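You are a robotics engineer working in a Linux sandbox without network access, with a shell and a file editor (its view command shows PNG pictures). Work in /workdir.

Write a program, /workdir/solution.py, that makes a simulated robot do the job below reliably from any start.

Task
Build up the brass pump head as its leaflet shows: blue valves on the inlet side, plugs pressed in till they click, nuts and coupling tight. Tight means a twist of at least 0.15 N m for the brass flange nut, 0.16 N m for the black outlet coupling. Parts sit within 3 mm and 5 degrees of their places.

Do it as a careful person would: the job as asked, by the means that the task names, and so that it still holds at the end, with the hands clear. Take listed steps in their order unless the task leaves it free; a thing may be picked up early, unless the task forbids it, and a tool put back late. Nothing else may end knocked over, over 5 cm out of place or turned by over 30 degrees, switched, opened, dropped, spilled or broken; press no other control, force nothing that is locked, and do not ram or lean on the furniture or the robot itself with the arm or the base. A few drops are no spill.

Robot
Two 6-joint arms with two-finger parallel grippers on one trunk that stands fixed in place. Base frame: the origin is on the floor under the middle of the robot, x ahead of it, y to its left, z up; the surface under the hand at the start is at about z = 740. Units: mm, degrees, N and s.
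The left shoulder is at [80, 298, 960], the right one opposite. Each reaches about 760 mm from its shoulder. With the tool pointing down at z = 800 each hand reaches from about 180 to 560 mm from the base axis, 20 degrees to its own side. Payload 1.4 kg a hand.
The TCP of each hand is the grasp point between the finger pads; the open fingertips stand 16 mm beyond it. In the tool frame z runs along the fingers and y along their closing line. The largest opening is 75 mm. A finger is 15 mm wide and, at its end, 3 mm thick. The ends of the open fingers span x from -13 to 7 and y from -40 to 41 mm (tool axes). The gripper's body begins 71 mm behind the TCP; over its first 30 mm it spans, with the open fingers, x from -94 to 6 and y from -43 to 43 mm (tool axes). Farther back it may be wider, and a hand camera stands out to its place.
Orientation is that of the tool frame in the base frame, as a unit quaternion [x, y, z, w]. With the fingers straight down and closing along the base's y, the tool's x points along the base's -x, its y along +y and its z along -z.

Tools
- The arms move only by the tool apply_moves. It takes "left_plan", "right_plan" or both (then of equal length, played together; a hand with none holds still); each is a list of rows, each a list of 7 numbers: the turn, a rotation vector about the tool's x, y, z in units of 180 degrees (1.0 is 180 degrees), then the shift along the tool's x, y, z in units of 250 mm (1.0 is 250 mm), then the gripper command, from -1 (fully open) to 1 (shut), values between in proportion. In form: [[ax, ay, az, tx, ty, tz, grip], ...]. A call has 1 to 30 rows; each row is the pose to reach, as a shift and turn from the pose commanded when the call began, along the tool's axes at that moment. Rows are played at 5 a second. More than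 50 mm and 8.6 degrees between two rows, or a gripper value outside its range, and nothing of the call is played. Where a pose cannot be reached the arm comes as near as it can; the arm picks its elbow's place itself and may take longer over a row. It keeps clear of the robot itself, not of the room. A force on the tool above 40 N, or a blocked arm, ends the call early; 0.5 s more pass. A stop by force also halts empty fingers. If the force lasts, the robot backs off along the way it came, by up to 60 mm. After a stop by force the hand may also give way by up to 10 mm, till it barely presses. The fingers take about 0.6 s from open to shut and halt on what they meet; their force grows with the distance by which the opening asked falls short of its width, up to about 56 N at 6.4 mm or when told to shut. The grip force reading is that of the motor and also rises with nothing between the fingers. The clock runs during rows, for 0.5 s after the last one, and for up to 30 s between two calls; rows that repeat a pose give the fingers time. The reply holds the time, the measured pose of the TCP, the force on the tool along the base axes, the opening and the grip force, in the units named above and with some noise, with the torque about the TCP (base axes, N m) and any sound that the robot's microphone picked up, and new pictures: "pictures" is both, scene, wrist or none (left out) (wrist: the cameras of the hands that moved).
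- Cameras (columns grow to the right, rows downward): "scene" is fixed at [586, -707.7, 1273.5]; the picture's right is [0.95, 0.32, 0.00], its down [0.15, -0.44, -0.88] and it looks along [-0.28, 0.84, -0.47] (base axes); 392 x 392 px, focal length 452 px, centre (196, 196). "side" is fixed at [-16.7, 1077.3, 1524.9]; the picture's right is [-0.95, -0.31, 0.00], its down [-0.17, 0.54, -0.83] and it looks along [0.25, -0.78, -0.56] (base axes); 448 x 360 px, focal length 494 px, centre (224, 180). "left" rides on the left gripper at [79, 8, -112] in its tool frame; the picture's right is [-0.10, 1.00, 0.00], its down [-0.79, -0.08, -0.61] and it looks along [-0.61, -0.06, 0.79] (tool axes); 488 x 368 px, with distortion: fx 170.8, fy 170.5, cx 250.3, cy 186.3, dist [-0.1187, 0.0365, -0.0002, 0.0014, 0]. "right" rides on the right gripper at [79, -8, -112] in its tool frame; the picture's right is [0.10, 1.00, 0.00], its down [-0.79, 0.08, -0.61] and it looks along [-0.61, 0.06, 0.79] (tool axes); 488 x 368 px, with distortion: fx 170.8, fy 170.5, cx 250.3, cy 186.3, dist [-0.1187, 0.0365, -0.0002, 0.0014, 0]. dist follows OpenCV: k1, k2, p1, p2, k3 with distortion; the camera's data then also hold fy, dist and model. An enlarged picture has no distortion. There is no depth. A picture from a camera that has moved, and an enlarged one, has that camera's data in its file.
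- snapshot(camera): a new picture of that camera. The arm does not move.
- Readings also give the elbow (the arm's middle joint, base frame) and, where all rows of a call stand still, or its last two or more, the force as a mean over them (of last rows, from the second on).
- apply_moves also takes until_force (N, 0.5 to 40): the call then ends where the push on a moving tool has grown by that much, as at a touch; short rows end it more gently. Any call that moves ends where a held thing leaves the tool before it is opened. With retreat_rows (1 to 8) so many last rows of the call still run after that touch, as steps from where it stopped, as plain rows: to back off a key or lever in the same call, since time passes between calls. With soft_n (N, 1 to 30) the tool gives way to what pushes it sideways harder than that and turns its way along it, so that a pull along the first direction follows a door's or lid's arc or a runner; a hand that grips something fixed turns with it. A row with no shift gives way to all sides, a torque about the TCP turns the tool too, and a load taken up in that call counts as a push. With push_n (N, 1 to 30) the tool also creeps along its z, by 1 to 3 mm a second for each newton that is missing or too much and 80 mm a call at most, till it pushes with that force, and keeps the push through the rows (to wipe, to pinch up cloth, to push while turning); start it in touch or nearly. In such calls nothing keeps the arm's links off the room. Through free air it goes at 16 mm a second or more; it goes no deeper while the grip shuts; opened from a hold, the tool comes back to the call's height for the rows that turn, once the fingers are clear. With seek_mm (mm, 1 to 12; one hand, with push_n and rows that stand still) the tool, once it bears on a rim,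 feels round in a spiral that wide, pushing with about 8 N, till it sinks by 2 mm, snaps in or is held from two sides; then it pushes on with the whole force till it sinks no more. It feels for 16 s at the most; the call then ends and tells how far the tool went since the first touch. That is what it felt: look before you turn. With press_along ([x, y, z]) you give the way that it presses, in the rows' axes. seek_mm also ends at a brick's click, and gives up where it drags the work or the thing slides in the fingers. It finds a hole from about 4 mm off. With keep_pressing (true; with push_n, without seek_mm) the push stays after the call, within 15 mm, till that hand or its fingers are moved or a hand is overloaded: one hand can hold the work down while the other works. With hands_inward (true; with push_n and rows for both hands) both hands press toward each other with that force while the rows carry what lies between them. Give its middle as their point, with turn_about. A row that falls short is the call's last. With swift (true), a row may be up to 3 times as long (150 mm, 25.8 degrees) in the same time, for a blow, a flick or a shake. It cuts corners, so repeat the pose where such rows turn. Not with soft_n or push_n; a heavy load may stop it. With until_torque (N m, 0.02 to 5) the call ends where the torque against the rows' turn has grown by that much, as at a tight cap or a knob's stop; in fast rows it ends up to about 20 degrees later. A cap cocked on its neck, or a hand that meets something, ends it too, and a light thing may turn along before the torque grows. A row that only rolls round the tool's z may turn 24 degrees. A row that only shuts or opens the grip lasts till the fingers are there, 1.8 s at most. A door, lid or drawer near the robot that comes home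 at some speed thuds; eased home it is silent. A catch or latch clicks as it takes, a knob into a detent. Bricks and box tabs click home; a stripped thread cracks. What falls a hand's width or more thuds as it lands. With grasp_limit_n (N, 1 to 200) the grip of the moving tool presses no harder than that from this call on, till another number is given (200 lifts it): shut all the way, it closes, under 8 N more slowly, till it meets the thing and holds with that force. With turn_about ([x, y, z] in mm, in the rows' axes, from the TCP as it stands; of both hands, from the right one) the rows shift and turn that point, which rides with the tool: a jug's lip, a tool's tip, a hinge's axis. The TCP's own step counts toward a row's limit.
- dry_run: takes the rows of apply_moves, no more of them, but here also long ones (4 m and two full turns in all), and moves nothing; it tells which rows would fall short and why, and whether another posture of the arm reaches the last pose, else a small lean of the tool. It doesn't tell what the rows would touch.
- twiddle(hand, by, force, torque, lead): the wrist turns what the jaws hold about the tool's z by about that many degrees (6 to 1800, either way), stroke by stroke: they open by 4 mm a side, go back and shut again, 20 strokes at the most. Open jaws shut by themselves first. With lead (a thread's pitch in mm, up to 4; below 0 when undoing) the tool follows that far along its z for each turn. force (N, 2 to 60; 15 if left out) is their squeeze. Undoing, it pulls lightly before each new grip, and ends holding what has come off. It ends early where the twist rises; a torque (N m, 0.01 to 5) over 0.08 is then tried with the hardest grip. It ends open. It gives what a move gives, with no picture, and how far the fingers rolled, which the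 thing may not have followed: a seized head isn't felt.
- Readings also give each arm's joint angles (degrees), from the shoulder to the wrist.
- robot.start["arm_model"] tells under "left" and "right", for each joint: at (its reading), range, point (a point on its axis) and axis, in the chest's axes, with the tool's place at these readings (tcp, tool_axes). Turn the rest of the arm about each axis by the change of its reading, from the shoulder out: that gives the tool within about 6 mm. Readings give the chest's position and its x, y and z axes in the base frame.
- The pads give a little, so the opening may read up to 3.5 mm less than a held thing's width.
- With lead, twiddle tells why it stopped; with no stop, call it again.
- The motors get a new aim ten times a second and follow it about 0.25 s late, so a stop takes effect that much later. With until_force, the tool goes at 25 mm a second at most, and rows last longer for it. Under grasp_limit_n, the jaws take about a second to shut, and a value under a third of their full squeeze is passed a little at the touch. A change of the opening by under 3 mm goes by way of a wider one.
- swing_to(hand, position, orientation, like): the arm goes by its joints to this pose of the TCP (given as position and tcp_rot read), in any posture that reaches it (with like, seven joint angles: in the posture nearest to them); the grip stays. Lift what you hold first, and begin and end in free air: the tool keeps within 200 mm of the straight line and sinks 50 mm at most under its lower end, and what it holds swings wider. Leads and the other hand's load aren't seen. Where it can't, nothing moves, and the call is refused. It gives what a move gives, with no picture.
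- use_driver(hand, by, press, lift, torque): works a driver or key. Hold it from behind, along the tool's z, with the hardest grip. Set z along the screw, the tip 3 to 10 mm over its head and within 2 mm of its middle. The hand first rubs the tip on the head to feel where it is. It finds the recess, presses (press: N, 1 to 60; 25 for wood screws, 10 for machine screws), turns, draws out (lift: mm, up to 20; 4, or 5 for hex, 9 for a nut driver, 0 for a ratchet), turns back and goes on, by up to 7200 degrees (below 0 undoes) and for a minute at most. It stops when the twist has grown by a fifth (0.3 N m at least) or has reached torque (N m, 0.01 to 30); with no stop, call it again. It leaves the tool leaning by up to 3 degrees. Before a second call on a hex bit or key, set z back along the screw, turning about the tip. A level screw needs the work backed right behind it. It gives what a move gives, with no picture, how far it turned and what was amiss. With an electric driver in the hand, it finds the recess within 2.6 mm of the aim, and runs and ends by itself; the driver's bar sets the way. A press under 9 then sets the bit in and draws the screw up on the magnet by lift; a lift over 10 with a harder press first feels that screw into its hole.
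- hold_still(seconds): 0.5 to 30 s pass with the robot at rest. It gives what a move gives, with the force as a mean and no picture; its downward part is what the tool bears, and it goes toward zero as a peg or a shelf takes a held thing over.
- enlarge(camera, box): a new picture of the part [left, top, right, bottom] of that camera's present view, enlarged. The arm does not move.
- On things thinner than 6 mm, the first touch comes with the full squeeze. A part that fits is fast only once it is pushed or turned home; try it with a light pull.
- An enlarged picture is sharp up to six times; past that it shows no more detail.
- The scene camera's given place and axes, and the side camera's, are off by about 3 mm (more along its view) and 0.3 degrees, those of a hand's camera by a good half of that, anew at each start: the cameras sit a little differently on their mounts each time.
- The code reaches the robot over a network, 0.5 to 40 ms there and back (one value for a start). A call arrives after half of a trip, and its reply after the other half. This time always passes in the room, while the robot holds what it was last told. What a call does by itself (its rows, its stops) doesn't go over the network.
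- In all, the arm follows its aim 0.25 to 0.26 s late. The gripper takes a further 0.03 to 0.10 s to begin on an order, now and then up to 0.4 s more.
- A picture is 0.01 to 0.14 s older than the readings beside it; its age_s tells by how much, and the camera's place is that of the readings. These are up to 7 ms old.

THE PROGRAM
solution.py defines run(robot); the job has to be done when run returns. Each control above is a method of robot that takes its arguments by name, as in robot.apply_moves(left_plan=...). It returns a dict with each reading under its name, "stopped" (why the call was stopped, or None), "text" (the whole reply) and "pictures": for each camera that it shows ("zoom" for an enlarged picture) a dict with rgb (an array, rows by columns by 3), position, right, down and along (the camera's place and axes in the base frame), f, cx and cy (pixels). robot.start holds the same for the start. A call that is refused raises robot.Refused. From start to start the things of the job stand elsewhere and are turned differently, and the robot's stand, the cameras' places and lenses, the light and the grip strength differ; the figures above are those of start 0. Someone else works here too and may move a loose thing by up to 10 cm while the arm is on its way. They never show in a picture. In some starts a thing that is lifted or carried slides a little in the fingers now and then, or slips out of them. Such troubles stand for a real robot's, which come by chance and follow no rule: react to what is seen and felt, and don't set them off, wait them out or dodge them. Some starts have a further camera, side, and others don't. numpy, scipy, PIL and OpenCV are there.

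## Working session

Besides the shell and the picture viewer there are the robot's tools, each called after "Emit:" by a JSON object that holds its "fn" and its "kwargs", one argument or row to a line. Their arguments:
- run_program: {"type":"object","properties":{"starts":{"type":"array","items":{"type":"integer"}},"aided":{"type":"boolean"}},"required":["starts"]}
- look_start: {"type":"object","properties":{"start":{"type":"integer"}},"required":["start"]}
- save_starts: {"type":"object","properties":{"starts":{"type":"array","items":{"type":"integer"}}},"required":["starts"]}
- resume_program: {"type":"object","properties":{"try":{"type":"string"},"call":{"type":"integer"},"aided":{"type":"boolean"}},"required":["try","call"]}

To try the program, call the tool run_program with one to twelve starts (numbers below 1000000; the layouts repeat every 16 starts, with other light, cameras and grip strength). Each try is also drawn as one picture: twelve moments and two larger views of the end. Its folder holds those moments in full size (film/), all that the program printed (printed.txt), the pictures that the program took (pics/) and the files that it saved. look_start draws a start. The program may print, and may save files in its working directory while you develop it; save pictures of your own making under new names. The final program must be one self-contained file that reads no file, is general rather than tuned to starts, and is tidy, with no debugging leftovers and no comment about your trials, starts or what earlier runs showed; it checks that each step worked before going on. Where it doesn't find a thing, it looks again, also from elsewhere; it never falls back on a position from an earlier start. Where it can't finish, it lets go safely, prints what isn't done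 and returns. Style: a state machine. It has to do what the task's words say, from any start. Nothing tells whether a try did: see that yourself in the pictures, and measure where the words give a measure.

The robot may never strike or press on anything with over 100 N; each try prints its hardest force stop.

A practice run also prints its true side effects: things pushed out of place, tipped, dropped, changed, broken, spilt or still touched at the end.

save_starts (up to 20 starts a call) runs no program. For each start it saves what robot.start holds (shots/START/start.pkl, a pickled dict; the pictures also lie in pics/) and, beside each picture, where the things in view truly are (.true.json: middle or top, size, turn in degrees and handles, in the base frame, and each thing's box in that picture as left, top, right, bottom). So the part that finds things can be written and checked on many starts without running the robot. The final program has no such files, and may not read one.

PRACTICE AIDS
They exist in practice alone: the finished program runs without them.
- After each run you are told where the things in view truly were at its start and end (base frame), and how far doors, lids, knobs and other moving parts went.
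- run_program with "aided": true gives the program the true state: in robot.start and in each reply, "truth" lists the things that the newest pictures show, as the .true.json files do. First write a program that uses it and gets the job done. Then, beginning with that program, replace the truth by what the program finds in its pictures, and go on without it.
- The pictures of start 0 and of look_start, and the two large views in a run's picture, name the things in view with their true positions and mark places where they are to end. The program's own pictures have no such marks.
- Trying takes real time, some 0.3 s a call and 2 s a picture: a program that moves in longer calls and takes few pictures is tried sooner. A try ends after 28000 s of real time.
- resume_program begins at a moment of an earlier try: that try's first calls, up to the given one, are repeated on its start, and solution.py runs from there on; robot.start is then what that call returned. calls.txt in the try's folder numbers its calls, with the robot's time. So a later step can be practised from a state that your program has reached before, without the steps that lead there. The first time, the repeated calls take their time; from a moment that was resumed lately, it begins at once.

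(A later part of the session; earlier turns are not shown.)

Emit:
{"fn": "run_program", "kwargs": {
  "starts": [256,257,258,261,265,266,267,269,271]
}}

```text
start 256: the program ran to its end; ended at 1969 s after 1134 calls; force stops 0; side effects: none; picture: runs/054_start256/film.png
truly, at the start (base frame, mm): blue check valve middle [298.0, 375.0, 755.0], turned 116.0 degrees; blue check valve middle [550.0, 158.0, 755.0], turned -54.0 degrees; blue check valve middle [528.0, 97.0, 755.0], turned 72.0 degrees; black valve cover middle [218.0, 23.0, 756.0], turned -99.0 degrees; red check valve middle [210.0, 283.0, 755.0], turned -57.0 degrees; red check valve middle [413.0, 281.0, 755.0], turned -163.0 degrees; red check valve middle [544.0, 247.0, 755.0], turned 145.0 degrees; black valve cover middle [280.0, 18.0, 756.0], turned -90.0 degrees; large jetter middle [313.0, -72.0, 748.0], turned 98.0 degrees; valve plug middle [222.0, 351.0, 750.0], turned 9.0 degrees; valve plug middle [431.0, 202.0, 750.0], turned -95.0 degrees; valve plug middle [355.0, 235.0, 750.0], turned -10.0 degrees; brass flange nut middle [311.0, -207.0, 747.0], turned 9.0 degrees; brass flange nut middle [285.0, -131.0, 747.0], turned 53.0 degrees; valve plug middle [241.0, 225.0, 750.0], turned -159.0 degrees; valve plug middle [374.0, 166.0, 750.0], turned -115.0 degrees
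truly, at the end (base frame, mm): blue check valve middle [378.0, 76.0, 789.0], turned 58.0 degrees; blue check valve middle [378.0, 32.0, 789.0], turned -75.0 degrees; blue check valve middle [378.0, -10.0, 789.0], turned 57.0 degrees; black valve cover middle [431.0, 32.0, 812.0], turned -90.0 degrees; red check valve middle [432.0, 76.0, 789.0], turned -165.0 degrees; red check valve middle [431.0, 33.0, 789.0], turned 162.0 degrees; red check valve middle [432.0, -10.0, 789.0], turned 98.0 degrees; black valve cover middle [377.0, 32.0, 812.0], turned -90.0 degrees; large jetter middle [313.0, -72.0, 748.0], turned 98.0 degrees; valve plug middle [432.0, 76.0, 798.0], turned -155.0 degrees; valve plug middle [378.0, 33.0, 798.0], turned -126.0 degrees; valve plug middle [378.0, 76.0, 798.0], turned -69.0 degrees; brass flange nut middle [432.0, 109.0, 823.0], turned -40.0 degrees; brass flange nut middle [378.0, -43.0, 823.0], turned 147.0 degrees; valve plug middle [432.0, -10.0, 798.0], turned -129.0 degrees; valve plug middle [378.0, -10.0, 798.0], turned -114.0 degrees
APPROACH: the red valve doesn't lie as it did
No loose jetter was seen.
No loose jetter was seen.
No loose jetter was seen.
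No loose jetter was seen.
Not done: 1 x jetter
Not done: 1 x coupling

start 257: the program ran to its end; ended at 932 s after 557 calls; force stops 0; side effects: none; picture: runs/054_start257/film.png
truly, at the start (base frame, mm): blue check valve middle [292.0, 180.0, 755.0], turned -65.0 degrees; blue check valve middle [507.0, 234.0, 755.0], turned 75.0 degrees; blue check valve middle [629.0, 142.0, 755.0], turned -62.0 degrees; black valve cover middle [288.0, 3.0, 752.0], turned -86.0 degrees; red check valve middle [557.0, 194.0, 755.0], turned 131.0 degrees; red check valve middle [622.0, 375.0, 755.0], turned -159.0 degrees; red check valve middle [390.0, 154.0, 755.0], turned -58.0 degrees; black valve cover middle [374.0, 16.0, 756.0], turned -82.0 degrees; large jetter middle [532.0, -195.0, 753.0], turned -74.0 degrees; valve plug middle [682.0, 302.0, 750.0], turned -109.0 degrees; valve plug middle [333.0, 248.0, 750.0], turned -141.0 degrees; valve plug middle [621.0, 42.0, 750.0], turned -143.0 degrees; brass flange nut middle [448.0, -194.0, 747.0], turned -160.0 degrees; brass flange nut middle [325.0, -132.0, 747.0], turned 69.0 degrees; valve plug middle [484.0, 348.0, 750.0], turned -165.0 degrees; valve plug middle [277.0, 344.0, 750.0], turned -129.0 degrees
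truly, at the end (base frame, mm): blue check valve middle [478.0, 76.0, 789.0], turned -32.0 degrees; blue check valve middle [478.0, 32.0, 789.0], turned 47.0 degrees; blue check valve middle [478.0, -10.0, 789.0], turned -82.0 degrees; black valve cover middle [249.0, -93.0, 744.0], turned -95.0 degrees; red check valve middle [532.0, -10.0, 789.0], turned 113.0 degrees; red check valve middle [532.0, 76.0, 789.0], turned 172.0 degrees; red check valve middle [532.0, 32.0, 789.0], turned -76.0 degrees; black valve cover middle [477.0, 33.0, 812.0], turned -90.0 degrees; large jetter middle [532.0, -195.0, 753.0], turned -74.0 degrees; valve plug middle [532.0, -11.0, 798.0], turned -139.0 degrees; valve plug middle [478.0, 75.0, 798.0], turned 157.0 degrees; valve plug middle [478.0, -10.0, 798.0], turned -128.0 degrees; brass flange nut middle [448.0, -194.0, 747.0], turned -160.0 degrees; brass flange nut middle [325.0, -132.0, 747.0], turned 69.0 degrees; valve plug middle [532.0, 32.0, 798.0], turned 149.0 degrees; valve plug middle [532.0, 75.0, 798.0], turned 112.0 degrees
No loose cover was seen.
No loose cover was seen.
No loose cover was seen.
No loose cover was seen.
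Not done: 1 x cover
Not done: 4 x nut
Not done: 1 x jetter
Not done: 1 x coupling

start 258: the program ran to its end; ended at 2124 s after 1345 calls; force stops 0; side effects: none; picture: runs/054_start258/film.png
truly, at the start (base frame, mm): blue check valve middle [466.0, 219.0, 755.0], turned 26.0 degrees; blue check valve middle [235.0, 285.0, 755.0], turned 135.0 degrees; blue check valve middle [378.0, 236.0, 755.0], turned -166.0 degrees; black valve cover middle [220.0, -32.0, 756.0], turned -90.0 degrees; red check valve middle [544.0, 24.0, 755.0], turned 118.0 degrees; red check valve middle [211.0, 171.0, 755.0], turned -149.0 degrees; red check valve middle [514.0, -23.0, 755.0], turned 34.0 degrees; black valve cover middle [280.0, -32.0, 756.0], turned -90.0 degrees; large jetter middle [373.0, -221.0, 753.0], turned -180.0 degrees; valve plug middle [447.0, 271.0, 750.0], turned -100.0 degrees; valve plug middle [519.0, -92.0, 750.0], turned -154.0 degrees; valve plug middle [177.0, 37.0, 750.0], turned 2.0 degrees; brass flange nut middle [314.0, -221.0, 747.0], turned -67.0 degrees; brass flange nut middle [259.0, -162.0, 747.0], turned 101.0 degrees; valve plug middle [440.0, 140.0, 750.0], turned 112.0 degrees; valve plug middle [219.0, 101.0, 750.0], turned -44.0 degrees
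truly, at the end (base frame, mm): blue check valve middle [378.0, -61.0, 789.0], turned -34.0 degrees; blue check valve middle [378.0, 26.0, 789.0], turned 1.0 degrees; blue check valve middle [378.0, -17.0, 789.0], turned 163.0 degrees; black valve cover middle [432.0, -18.0, 812.0], turned -90.0 degrees; red check valve middle [432.0, -17.0, 789.0], turned 100.0 degrees; red check valve middle [432.0, 26.0, 789.0], turned 105.0 degrees; red check valve middle [432.0, -61.0, 789.0], turned 52.0 degrees; black valve cover middle [377.0, -17.0, 812.0], turned -90.0 degrees; large jetter middle [405.0, -146.0, 811.0], turned 90.0 degrees; valve plug middle [432.0, 26.0, 798.0], turned -144.0 degrees; valve plug middle [378.0, -60.0, 798.0], turned -124.0 degrees; valve plug middle [432.0, -60.0, 798.0], turned 122.0 degrees; brass flange nut middle [378.0, 59.0, 823.0], turned 162.0 degrees; brass flange nut middle [378.0, -93.0, 823.0], turned -167.0 degrees; valve plug middle [378.0, -17.0, 798.0], turned 39.0 degrees; valve plug middle [378.0, 26.0, 798.0], turned -90.0 degrees
The pump head is built up.

start 261: the program ran to its end; ended at 1971 s after 1177 calls; force stops 0; side effects: none; picture: runs/054_start261/film.png
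truly, at the start (base frame, mm): blue check valve middle [391.0, 308.0, 755.0], turned -175.0 degrees; blue check valve middle [227.0, 122.0, 755.0], turned -75.0 degrees; blue check valve middle [529.0, 56.0, 755.0], turned 144.0 degrees; black valve cover middle [218.0, -38.0, 756.0], turned -95.0 degrees; red check valve middle [495.0, 170.0, 755.0], turned 64.0 degrees; red check valve middle [283.0, 328.0, 755.0], turned -72.0 degrees; red check valve middle [365.0, 177.0, 755.0], turned -161.0 degrees; black valve cover middle [287.0, -27.0, 756.0], turned -95.0 degrees; large jetter middle [539.0, -140.0, 753.0], turned -23.0 degrees; valve plug middle [429.0, 199.0, 750.0], turned -124.0 degrees; valve plug middle [319.0, 268.0, 750.0], turned 64.0 degrees; valve plug middle [283.0, 209.0, 750.0], turned 75.0 degrees; brass flange nut middle [522.0, -16.0, 747.0], turned -165.0 degrees; brass flange nut middle [512.0, -88.0, 747.0], turned -161.0 degrees; valve plug middle [454.0, 253.0, 750.0], turned -92.0 degrees; valve plug middle [277.0, 119.0, 750.0], turned -170.0 degrees
truly, at the end (base frame, mm): blue check valve middle [378.0, 26.0, 789.0], turned 153.0 degrees; blue check valve middle [378.0, -17.0, 789.0], turned -49.0 degrees; blue check valve middle [378.0, -60.0, 789.0], turned 112.0 degrees; black valve cover middle [431.0, -18.0, 812.0], turned -90.0 degrees; red check valve middle [432.0, -60.0, 789.0], turned 36.0 degrees; red check valve middle [432.0, 26.0, 789.0], turned -155.0 degrees; red check valve middle [432.0, -17.0, 789.0], turned -173.0 degrees; black valve cover middle [377.0, -17.0, 812.0], turned -90.0 degrees; large jetter middle [405.0, -145.0, 811.0], turned 7.0 degrees; valve plug middle [378.0, -17.0, 798.0], turned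 -155.0 degrees; valve plug middle [432.0, -17.0, 798.0], turned 32.0 degrees; valve plug middle [378.0, 26.0, 798.0], turned 60.0 degrees; brass flange nut middle [378.0, 59.0, 823.0], turned 39.0 degrees; brass flange nut middle [378.0, -93.0, 823.0], turned -107.0 degrees; valve plug middle [432.0, -60.0, 798.0], turned -131.0 degrees; valve plug middle [378.0, -60.0, 798.0], turned 176.0 degrees
The pump head is built up.

start 265: the program ran to its end; ended at 1960 s after 1064 calls; force stops 0; side effects: none; picture: runs/054_start265/film.png
truly, at the start (base frame, mm): blue check valve middle [532.0, 167.0, 755.0], turned -62.0 degrees; blue check valve middle [524.0, 30.0, 755.0], turned -133.0 degrees; blue check valve middle [542.0, 84.0, 755.0], turned 57.0 degrees; black valve cover middle [205.0, -82.0, 752.0], turned -86.0 degrees; red check valve middle [299.0, 172.0, 755.0], turned 12.0 degrees; red check valve middle [277.0, 360.0, 755.0], turned 80.0 degrees; red check valve middle [191.0, 347.0, 755.0], turned 73.0 degrees; black valve cover middle [296.0, 18.0, 756.0], turned -87.0 degrees; large jetter middle [348.0, -152.0, 753.0], turned -60.0 degrees; valve plug middle [522.0, 245.0, 750.0], turned -11.0 degrees; valve plug middle [381.0, 267.0, 750.0], turned 145.0 degrees; valve plug middle [422.0, 368.0, 750.0], turned -49.0 degrees; brass flange nut middle [282.0, -199.0, 747.0], turned 23.0 degrees; brass flange nut middle [486.0, -241.0, 747.0], turned 176.0 degrees; valve plug middle [223.0, 122.0, 750.0], turned -21.0 degrees; valve plug middle [214.0, 185.0, 750.0], turned 67.0 degrees
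truly, at the end (base frame, mm): blue check valve middle [378.0, 76.0, 789.0], turned -110.0 degrees; blue check valve middle [377.0, -11.0, 789.0], turned -163.0 degrees; blue check valve middle [378.0, 33.0, 789.0], turned 40.0 degrees; black valve cover middle [431.0, 32.0, 812.0], turned -90.0 degrees; red check valve middle [432.0, -10.0, 789.0], turned 43.0 degrees; red check valve middle [432.0, 33.0, 789.0], turned 5.0 degrees; red check valve middle [432.0, 76.0, 789.0], turned -33.0 degrees; black valve cover middle [377.0, 32.0, 812.0], turned -90.0 degrees; large jetter middle [405.0, -95.0, 811.0], turned -75.0 degrees; valve plug middle [432.0, -10.0, 798.0], turned -77.0 degrees; valve plug middle [378.0, 76.0, 798.0], turned 113.0 degrees; valve plug middle [432.0, 76.0, 798.0], turned -169.0 degrees; brass flange nut middle [378.0, -43.0, 823.0], turned -25.0 degrees; brass flange nut middle [378.0, 109.0, 823.0], turned 164.0 degrees; valve plug middle [378.0, 33.0, 798.0], turned -52.0 degrees; valve plug middle [432.0, 33.0, 798.0], turned 168.0 degrees
The pump head is built up.

start 266: the program ran to its end; ended at 2119 s after 1244 calls; force stops 0; side effects: none; picture: runs/054_start266/film.png
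truly, at the start (base frame, mm): blue check valve middle [269.0, 255.0, 755.0], turned -7.0 degrees; blue check valve middle [544.0, 381.0, 755.0], turned 26.0 degrees; blue check valve middle [656.0, 217.0, 755.0], turned 6.0 degrees; black valve cover middle [291.0, 13.0, 753.0], turned -85.0 degrees; red check valve middle [430.0, 242.0, 755.0], turned -42.0 degrees; red check valve middle [511.0, 210.0, 755.0], turned 159.0 degrees; red check valve middle [402.0, 298.0, 755.0], turned 55.0 degrees; black valve cover middle [390.0, -1.0, 756.0], turned -86.0 degrees; large jetter middle [385.0, -151.0, 753.0], turned -103.0 degrees; valve plug middle [599.0, 193.0, 750.0], turned -76.0 degrees; valve plug middle [620.0, 126.0, 750.0], turned -110.0 degrees; valve plug middle [521.0, 324.0, 750.0], turned 7.0 degrees; brass flange nut middle [590.0, -261.0, 747.0], turned -47.0 degrees; brass flange nut middle [332.0, -214.0, 747.0], turned -59.0 degrees; valve plug middle [676.0, 388.0, 750.0], turned 129.0 degrees; valve plug middle [469.0, 333.0, 750.0], turned 156.0 degrees
truly, at the end (base frame, mm): blue check valve middle [478.0, 32.0, 789.0], turned 21.0 degrees; blue check valve middle [478.0, -11.0, 789.0], turned -19.0 degrees; black valve cover middle [531.0, 33.0, 812.0], turned 90.0 degrees; red check valve middle [532.0, 33.0, 789.0], turned -54.0 degrees; red check valve middle [532.0, -11.0, 789.0], turned 141.0 degrees; red check valve middle [532.0, 76.0, 789.0], turned 38.0 degrees; black valve cover middle [477.0, 33.0, 812.0], turned -90.0 degrees; large jetter middle [505.0, -95.0, 811.0], turned -122.0 degrees; valve plug middle [478.0, 75.0, 798.0], turned -136.0 degrees; valve plug middle [478.0, -11.0, 798.0], turned -124.0 degrees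; valve plug middle [532.0, -10.0, 798.0], turned -46.0 degrees; brass flange nut middle [532.0, -44.0, 823.0], turned -29.0 degrees; brass flange nut middle [532.0, 109.0, 823.0], turned -95.0 degrees; valve plug middle [532.0, 75.0, 798.0], turned 53.0 degrees; valve plug middle [532.0, 32.0, 798.0], turned 110.0 degrees; valve plug middle [478.0, 32.0, 798.0], turned -10.0 degrees
GRASP: the left arm was stopped: stopped in row 5 (left hand): the held thing left the tool; the commanded pose is now the measured one
The pump head is built up.

start 267: the program ran to its end; ended at 1982 s after 1122 calls; force stops 0; side effects: none; picture: runs/054_start267/film.png
truly, at the start (base frame, mm): blue check valve middle [471.0, 196.0, 755.0], turned 129.0 degrees; blue check valve middle [394.0, 317.0, 755.0], turned 69.0 degrees; blue check valve middle [373.0, 78.0, 755.0], turned -28.0 degrees; black valve cover middle [320.0, -32.0, 756.0], turned -90.0 degrees; red check valve middle [271.0, -32.0, 755.0], turned -7.0 degrees; red check valve middle [323.0, 109.0, 755.0], turned -21.0 degrees; red check valve middle [610.0, 21.0, 755.0], turned -161.0 degrees; black valve cover middle [378.0, -56.0, 756.0], turned -91.0 degrees; large jetter middle [270.0, -295.0, 753.0], turned -121.0 degrees; valve plug middle [568.0, 145.0, 750.0], turned -100.0 degrees; valve plug middle [292.0, 246.0, 750.0], turned -122.0 degrees; valve plug middle [376.0, 140.0, 750.0], turned -112.0 degrees; brass flange nut middle [388.0, -241.0, 747.0], turned -72.0 degrees; brass flange nut middle [277.0, -163.0, 747.0], turned 85.0 degrees; valve plug middle [514.0, 357.0, 750.0], turned 164.0 degrees; valve plug middle [417.0, 267.0, 750.0], turned -7.0 degrees
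truly, at the end (base frame, mm): blue check valve middle [478.0, -17.0, 789.0], turned 114.0 degrees; blue check valve middle [478.0, 26.0, 789.0], turned 9.0 degrees; blue check valve middle [478.0, -61.0, 789.0], turned -74.0 degrees; black valve cover middle [531.0, -17.0, 812.0], turned -90.0 degrees; red check valve middle [532.0, 26.0, 789.0], turned -36.0 degrees; red check valve middle [532.0, -18.0, 789.0], turned -45.0 degrees; red check valve middle [532.0, -60.0, 789.0], turned -178.0 degrees; black valve cover middle [477.0, -18.0, 812.0], turned -90.0 degrees; large jetter middle [505.0, -145.0, 811.0], turned -1.0 degrees; valve plug middle [478.0, -60.0, 798.0], turned -129.0 degrees; valve plug middle [532.0, -17.0, 798.0], turned -137.0 degrees; valve plug middle [478.0, -17.0, 798.0], turned -125.0 degrees; brass flange nut middle [478.0, -93.0, 823.0], turned 93.0 degrees; brass flange nut middle [478.0, 59.0, 823.0], turned 25.0 degrees; valve plug middle [532.0, 26.0, 798.0], turned 103.0 degrees; valve plug middle [478.0, 26.0, 798.0], turned -65.0 degrees
The pump head is built up.

start 269: the program ran to its end; ended at 2069 s after 1218 calls; force stops 0; side effects: none; picture: runs/054_start269/film.png
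truly, at the start (base frame, mm): blue check valve middle [435.0, 230.0, 755.0], turned 12.0 degrees; blue check valve middle [518.0, 3.0, 755.0], turned 116.0 degrees; blue check valve middle [228.0, 119.0, 755.0], turned 119.0 degrees; black valve cover middle [202.0, -111.0, 756.0], turned -97.0 degrees; red check valve middle [389.0, 46.0, 755.0], turned -43.0 degrees; red check valve middle [280.0, 40.0, 755.0], turned 178.0 degrees; red check valve middle [175.0, 162.0, 755.0], turned 42.0 degrees; black valve cover middle [285.0, -141.0, 756.0], turned -95.0 degrees; large jetter middle [373.0, -365.0, 753.0], turned 82.0 degrees; valve plug middle [300.0, 132.0, 750.0], turned 84.0 degrees; valve plug middle [489.0, -120.0, 750.0], turned 29.0 degrees; valve plug middle [339.0, 80.0, 750.0], turned 71.0 degrees; brass flange nut middle [531.0, -206.0, 747.0], turned -22.0 degrees; brass flange nut middle [455.0, -352.0, 747.0], turned 78.0 degrees; valve plug middle [492.0, 55.0, 750.0], turned -77.0 degrees; valve plug middle [431.0, 122.0, 750.0], turned 145.0 degrees
truly, at the end (base frame, mm): blue check valve middle [378.0, -75.0, 789.0], turned -37.0 degrees; blue check valve middle [378.0, -161.0, 789.0], turned 88.0 degrees; blue check valve middle [378.0, -118.0, 789.0], turned 60.0 degrees; black valve cover middle [431.0, -118.0, 812.0], turned 90.0 degrees; red check valve middle [432.0, -160.0, 789.0], turned -148.0 degrees; red check valve middle [432.0, -117.0, 789.0], turned 130.0 degrees; red check valve middle [432.0, -75.0, 789.0], turned -121.0 degrees; black valve cover middle [377.0, -117.0, 812.0], turned -90.0 degrees; large jetter middle [405.0, -246.0, 811.0], turned 65.0 degrees; valve plug middle [432.0, -75.0, 798.0], turned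 99.0 degrees; valve plug middle [378.0, -161.0, 798.0], turned 75.0 degrees; valve plug middle [378.0, -75.0, 798.0], turned 85.0 degrees; brass flange nut middle [378.0, -194.0, 823.0], turned 74.0 degrees; brass flange nut middle [432.0, -193.0, 823.0], turned 15.0 degrees; valve plug middle [432.0, -161.0, 798.0], turned -107.0 degrees; valve plug middle [432.0, -117.0, 798.0], turned 131.0 degrees
APPROACH: the nut doesn't lie as it did
The pump head is built up.

start 271: the program ran to its end; ended at 2355 s after 1491 calls; force stops 0; side effects: none; picture: runs/054_start271/film.png
truly, at the start (base frame, mm): blue check valve middle [454.0, 222.0, 755.0], turned 20.0 degrees; blue check valve middle [496.0, 140.0, 755.0], turned -171.0 degrees; blue check valve middle [275.0, 159.0, 755.0], turned 153.0 degrees; black valve cover middle [192.0, -155.0, 754.0], turned -78.0 degrees; red check valve middle [281.0, 221.0, 755.0], turned -55.0 degrees; red check valve middle [513.0, -40.0, 755.0], turned -163.0 degrees; red check valve middle [214.0, 7.0, 755.0], turned -90.0 degrees; black valve cover middle [282.0, -142.0, 756.0], turned -81.0 degrees; large jetter middle [284.0, -403.0, 753.0], turned -13.0 degrees; valve plug middle [292.0, 87.0, 750.0], turned -118.0 degrees; valve plug middle [590.0, 112.0, 750.0], turned -152.0 degrees; valve plug middle [348.0, 55.0, 750.0], turned 162.0 degrees; brass flange nut middle [462.0, -369.0, 747.0], turned -4.0 degrees; brass flange nut middle [205.0, -422.0, 747.0], turned -39.0 degrees; valve plug middle [522.0, -90.0, 750.0], turned -51.0 degrees; valve plug middle [279.0, 19.0, 750.0], turned 151.0 degrees
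truly, at the end (base frame, mm): blue check valve middle [378.0, -75.0, 789.0], turned -25.0 degrees; blue check valve middle [377.0, -161.0, 789.0], turned 137.0 degrees; blue check valve middle [378.0, -118.0, 789.0], turned 107.0 degrees; black valve cover middle [431.0, -118.0, 812.0], turned -90.0 degrees; red check valve middle [432.0, -75.0, 789.0], turned -89.0 degrees; red check valve middle [432.0, -161.0, 789.0], turned -176.0 degrees; red check valve middle [432.0, -118.0, 789.0], turned -14.0 degrees; black valve cover middle [377.0, -117.0, 812.0], turned -90.0 degrees; large jetter middle [405.0, -246.0, 811.0], turned 31.0 degrees; valve plug middle [432.0, -117.0, 798.0], turned -135.0 degrees; valve plug middle [432.0, -74.0, 798.0], turned 156.0 degrees; valve plug middle [378.0, -75.0, 798.0], turned -178.0 degrees; brass flange nut middle [378.0, -42.0, 823.0], turned -82.0 degrees; brass flange nut middle [432.0, -193.0, 823.0], turned 57.0 degrees; valve plug middle [378.0, -161.0, 798.0], turned -19.0 degrees; valve plug middle [378.0, -118.0, 798.0], turned 122.0 degrees
APPROACH: the red valve doesn't lie as it did
APPROACH: the nut doesn't lie as it did
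The pump head is built up.
```

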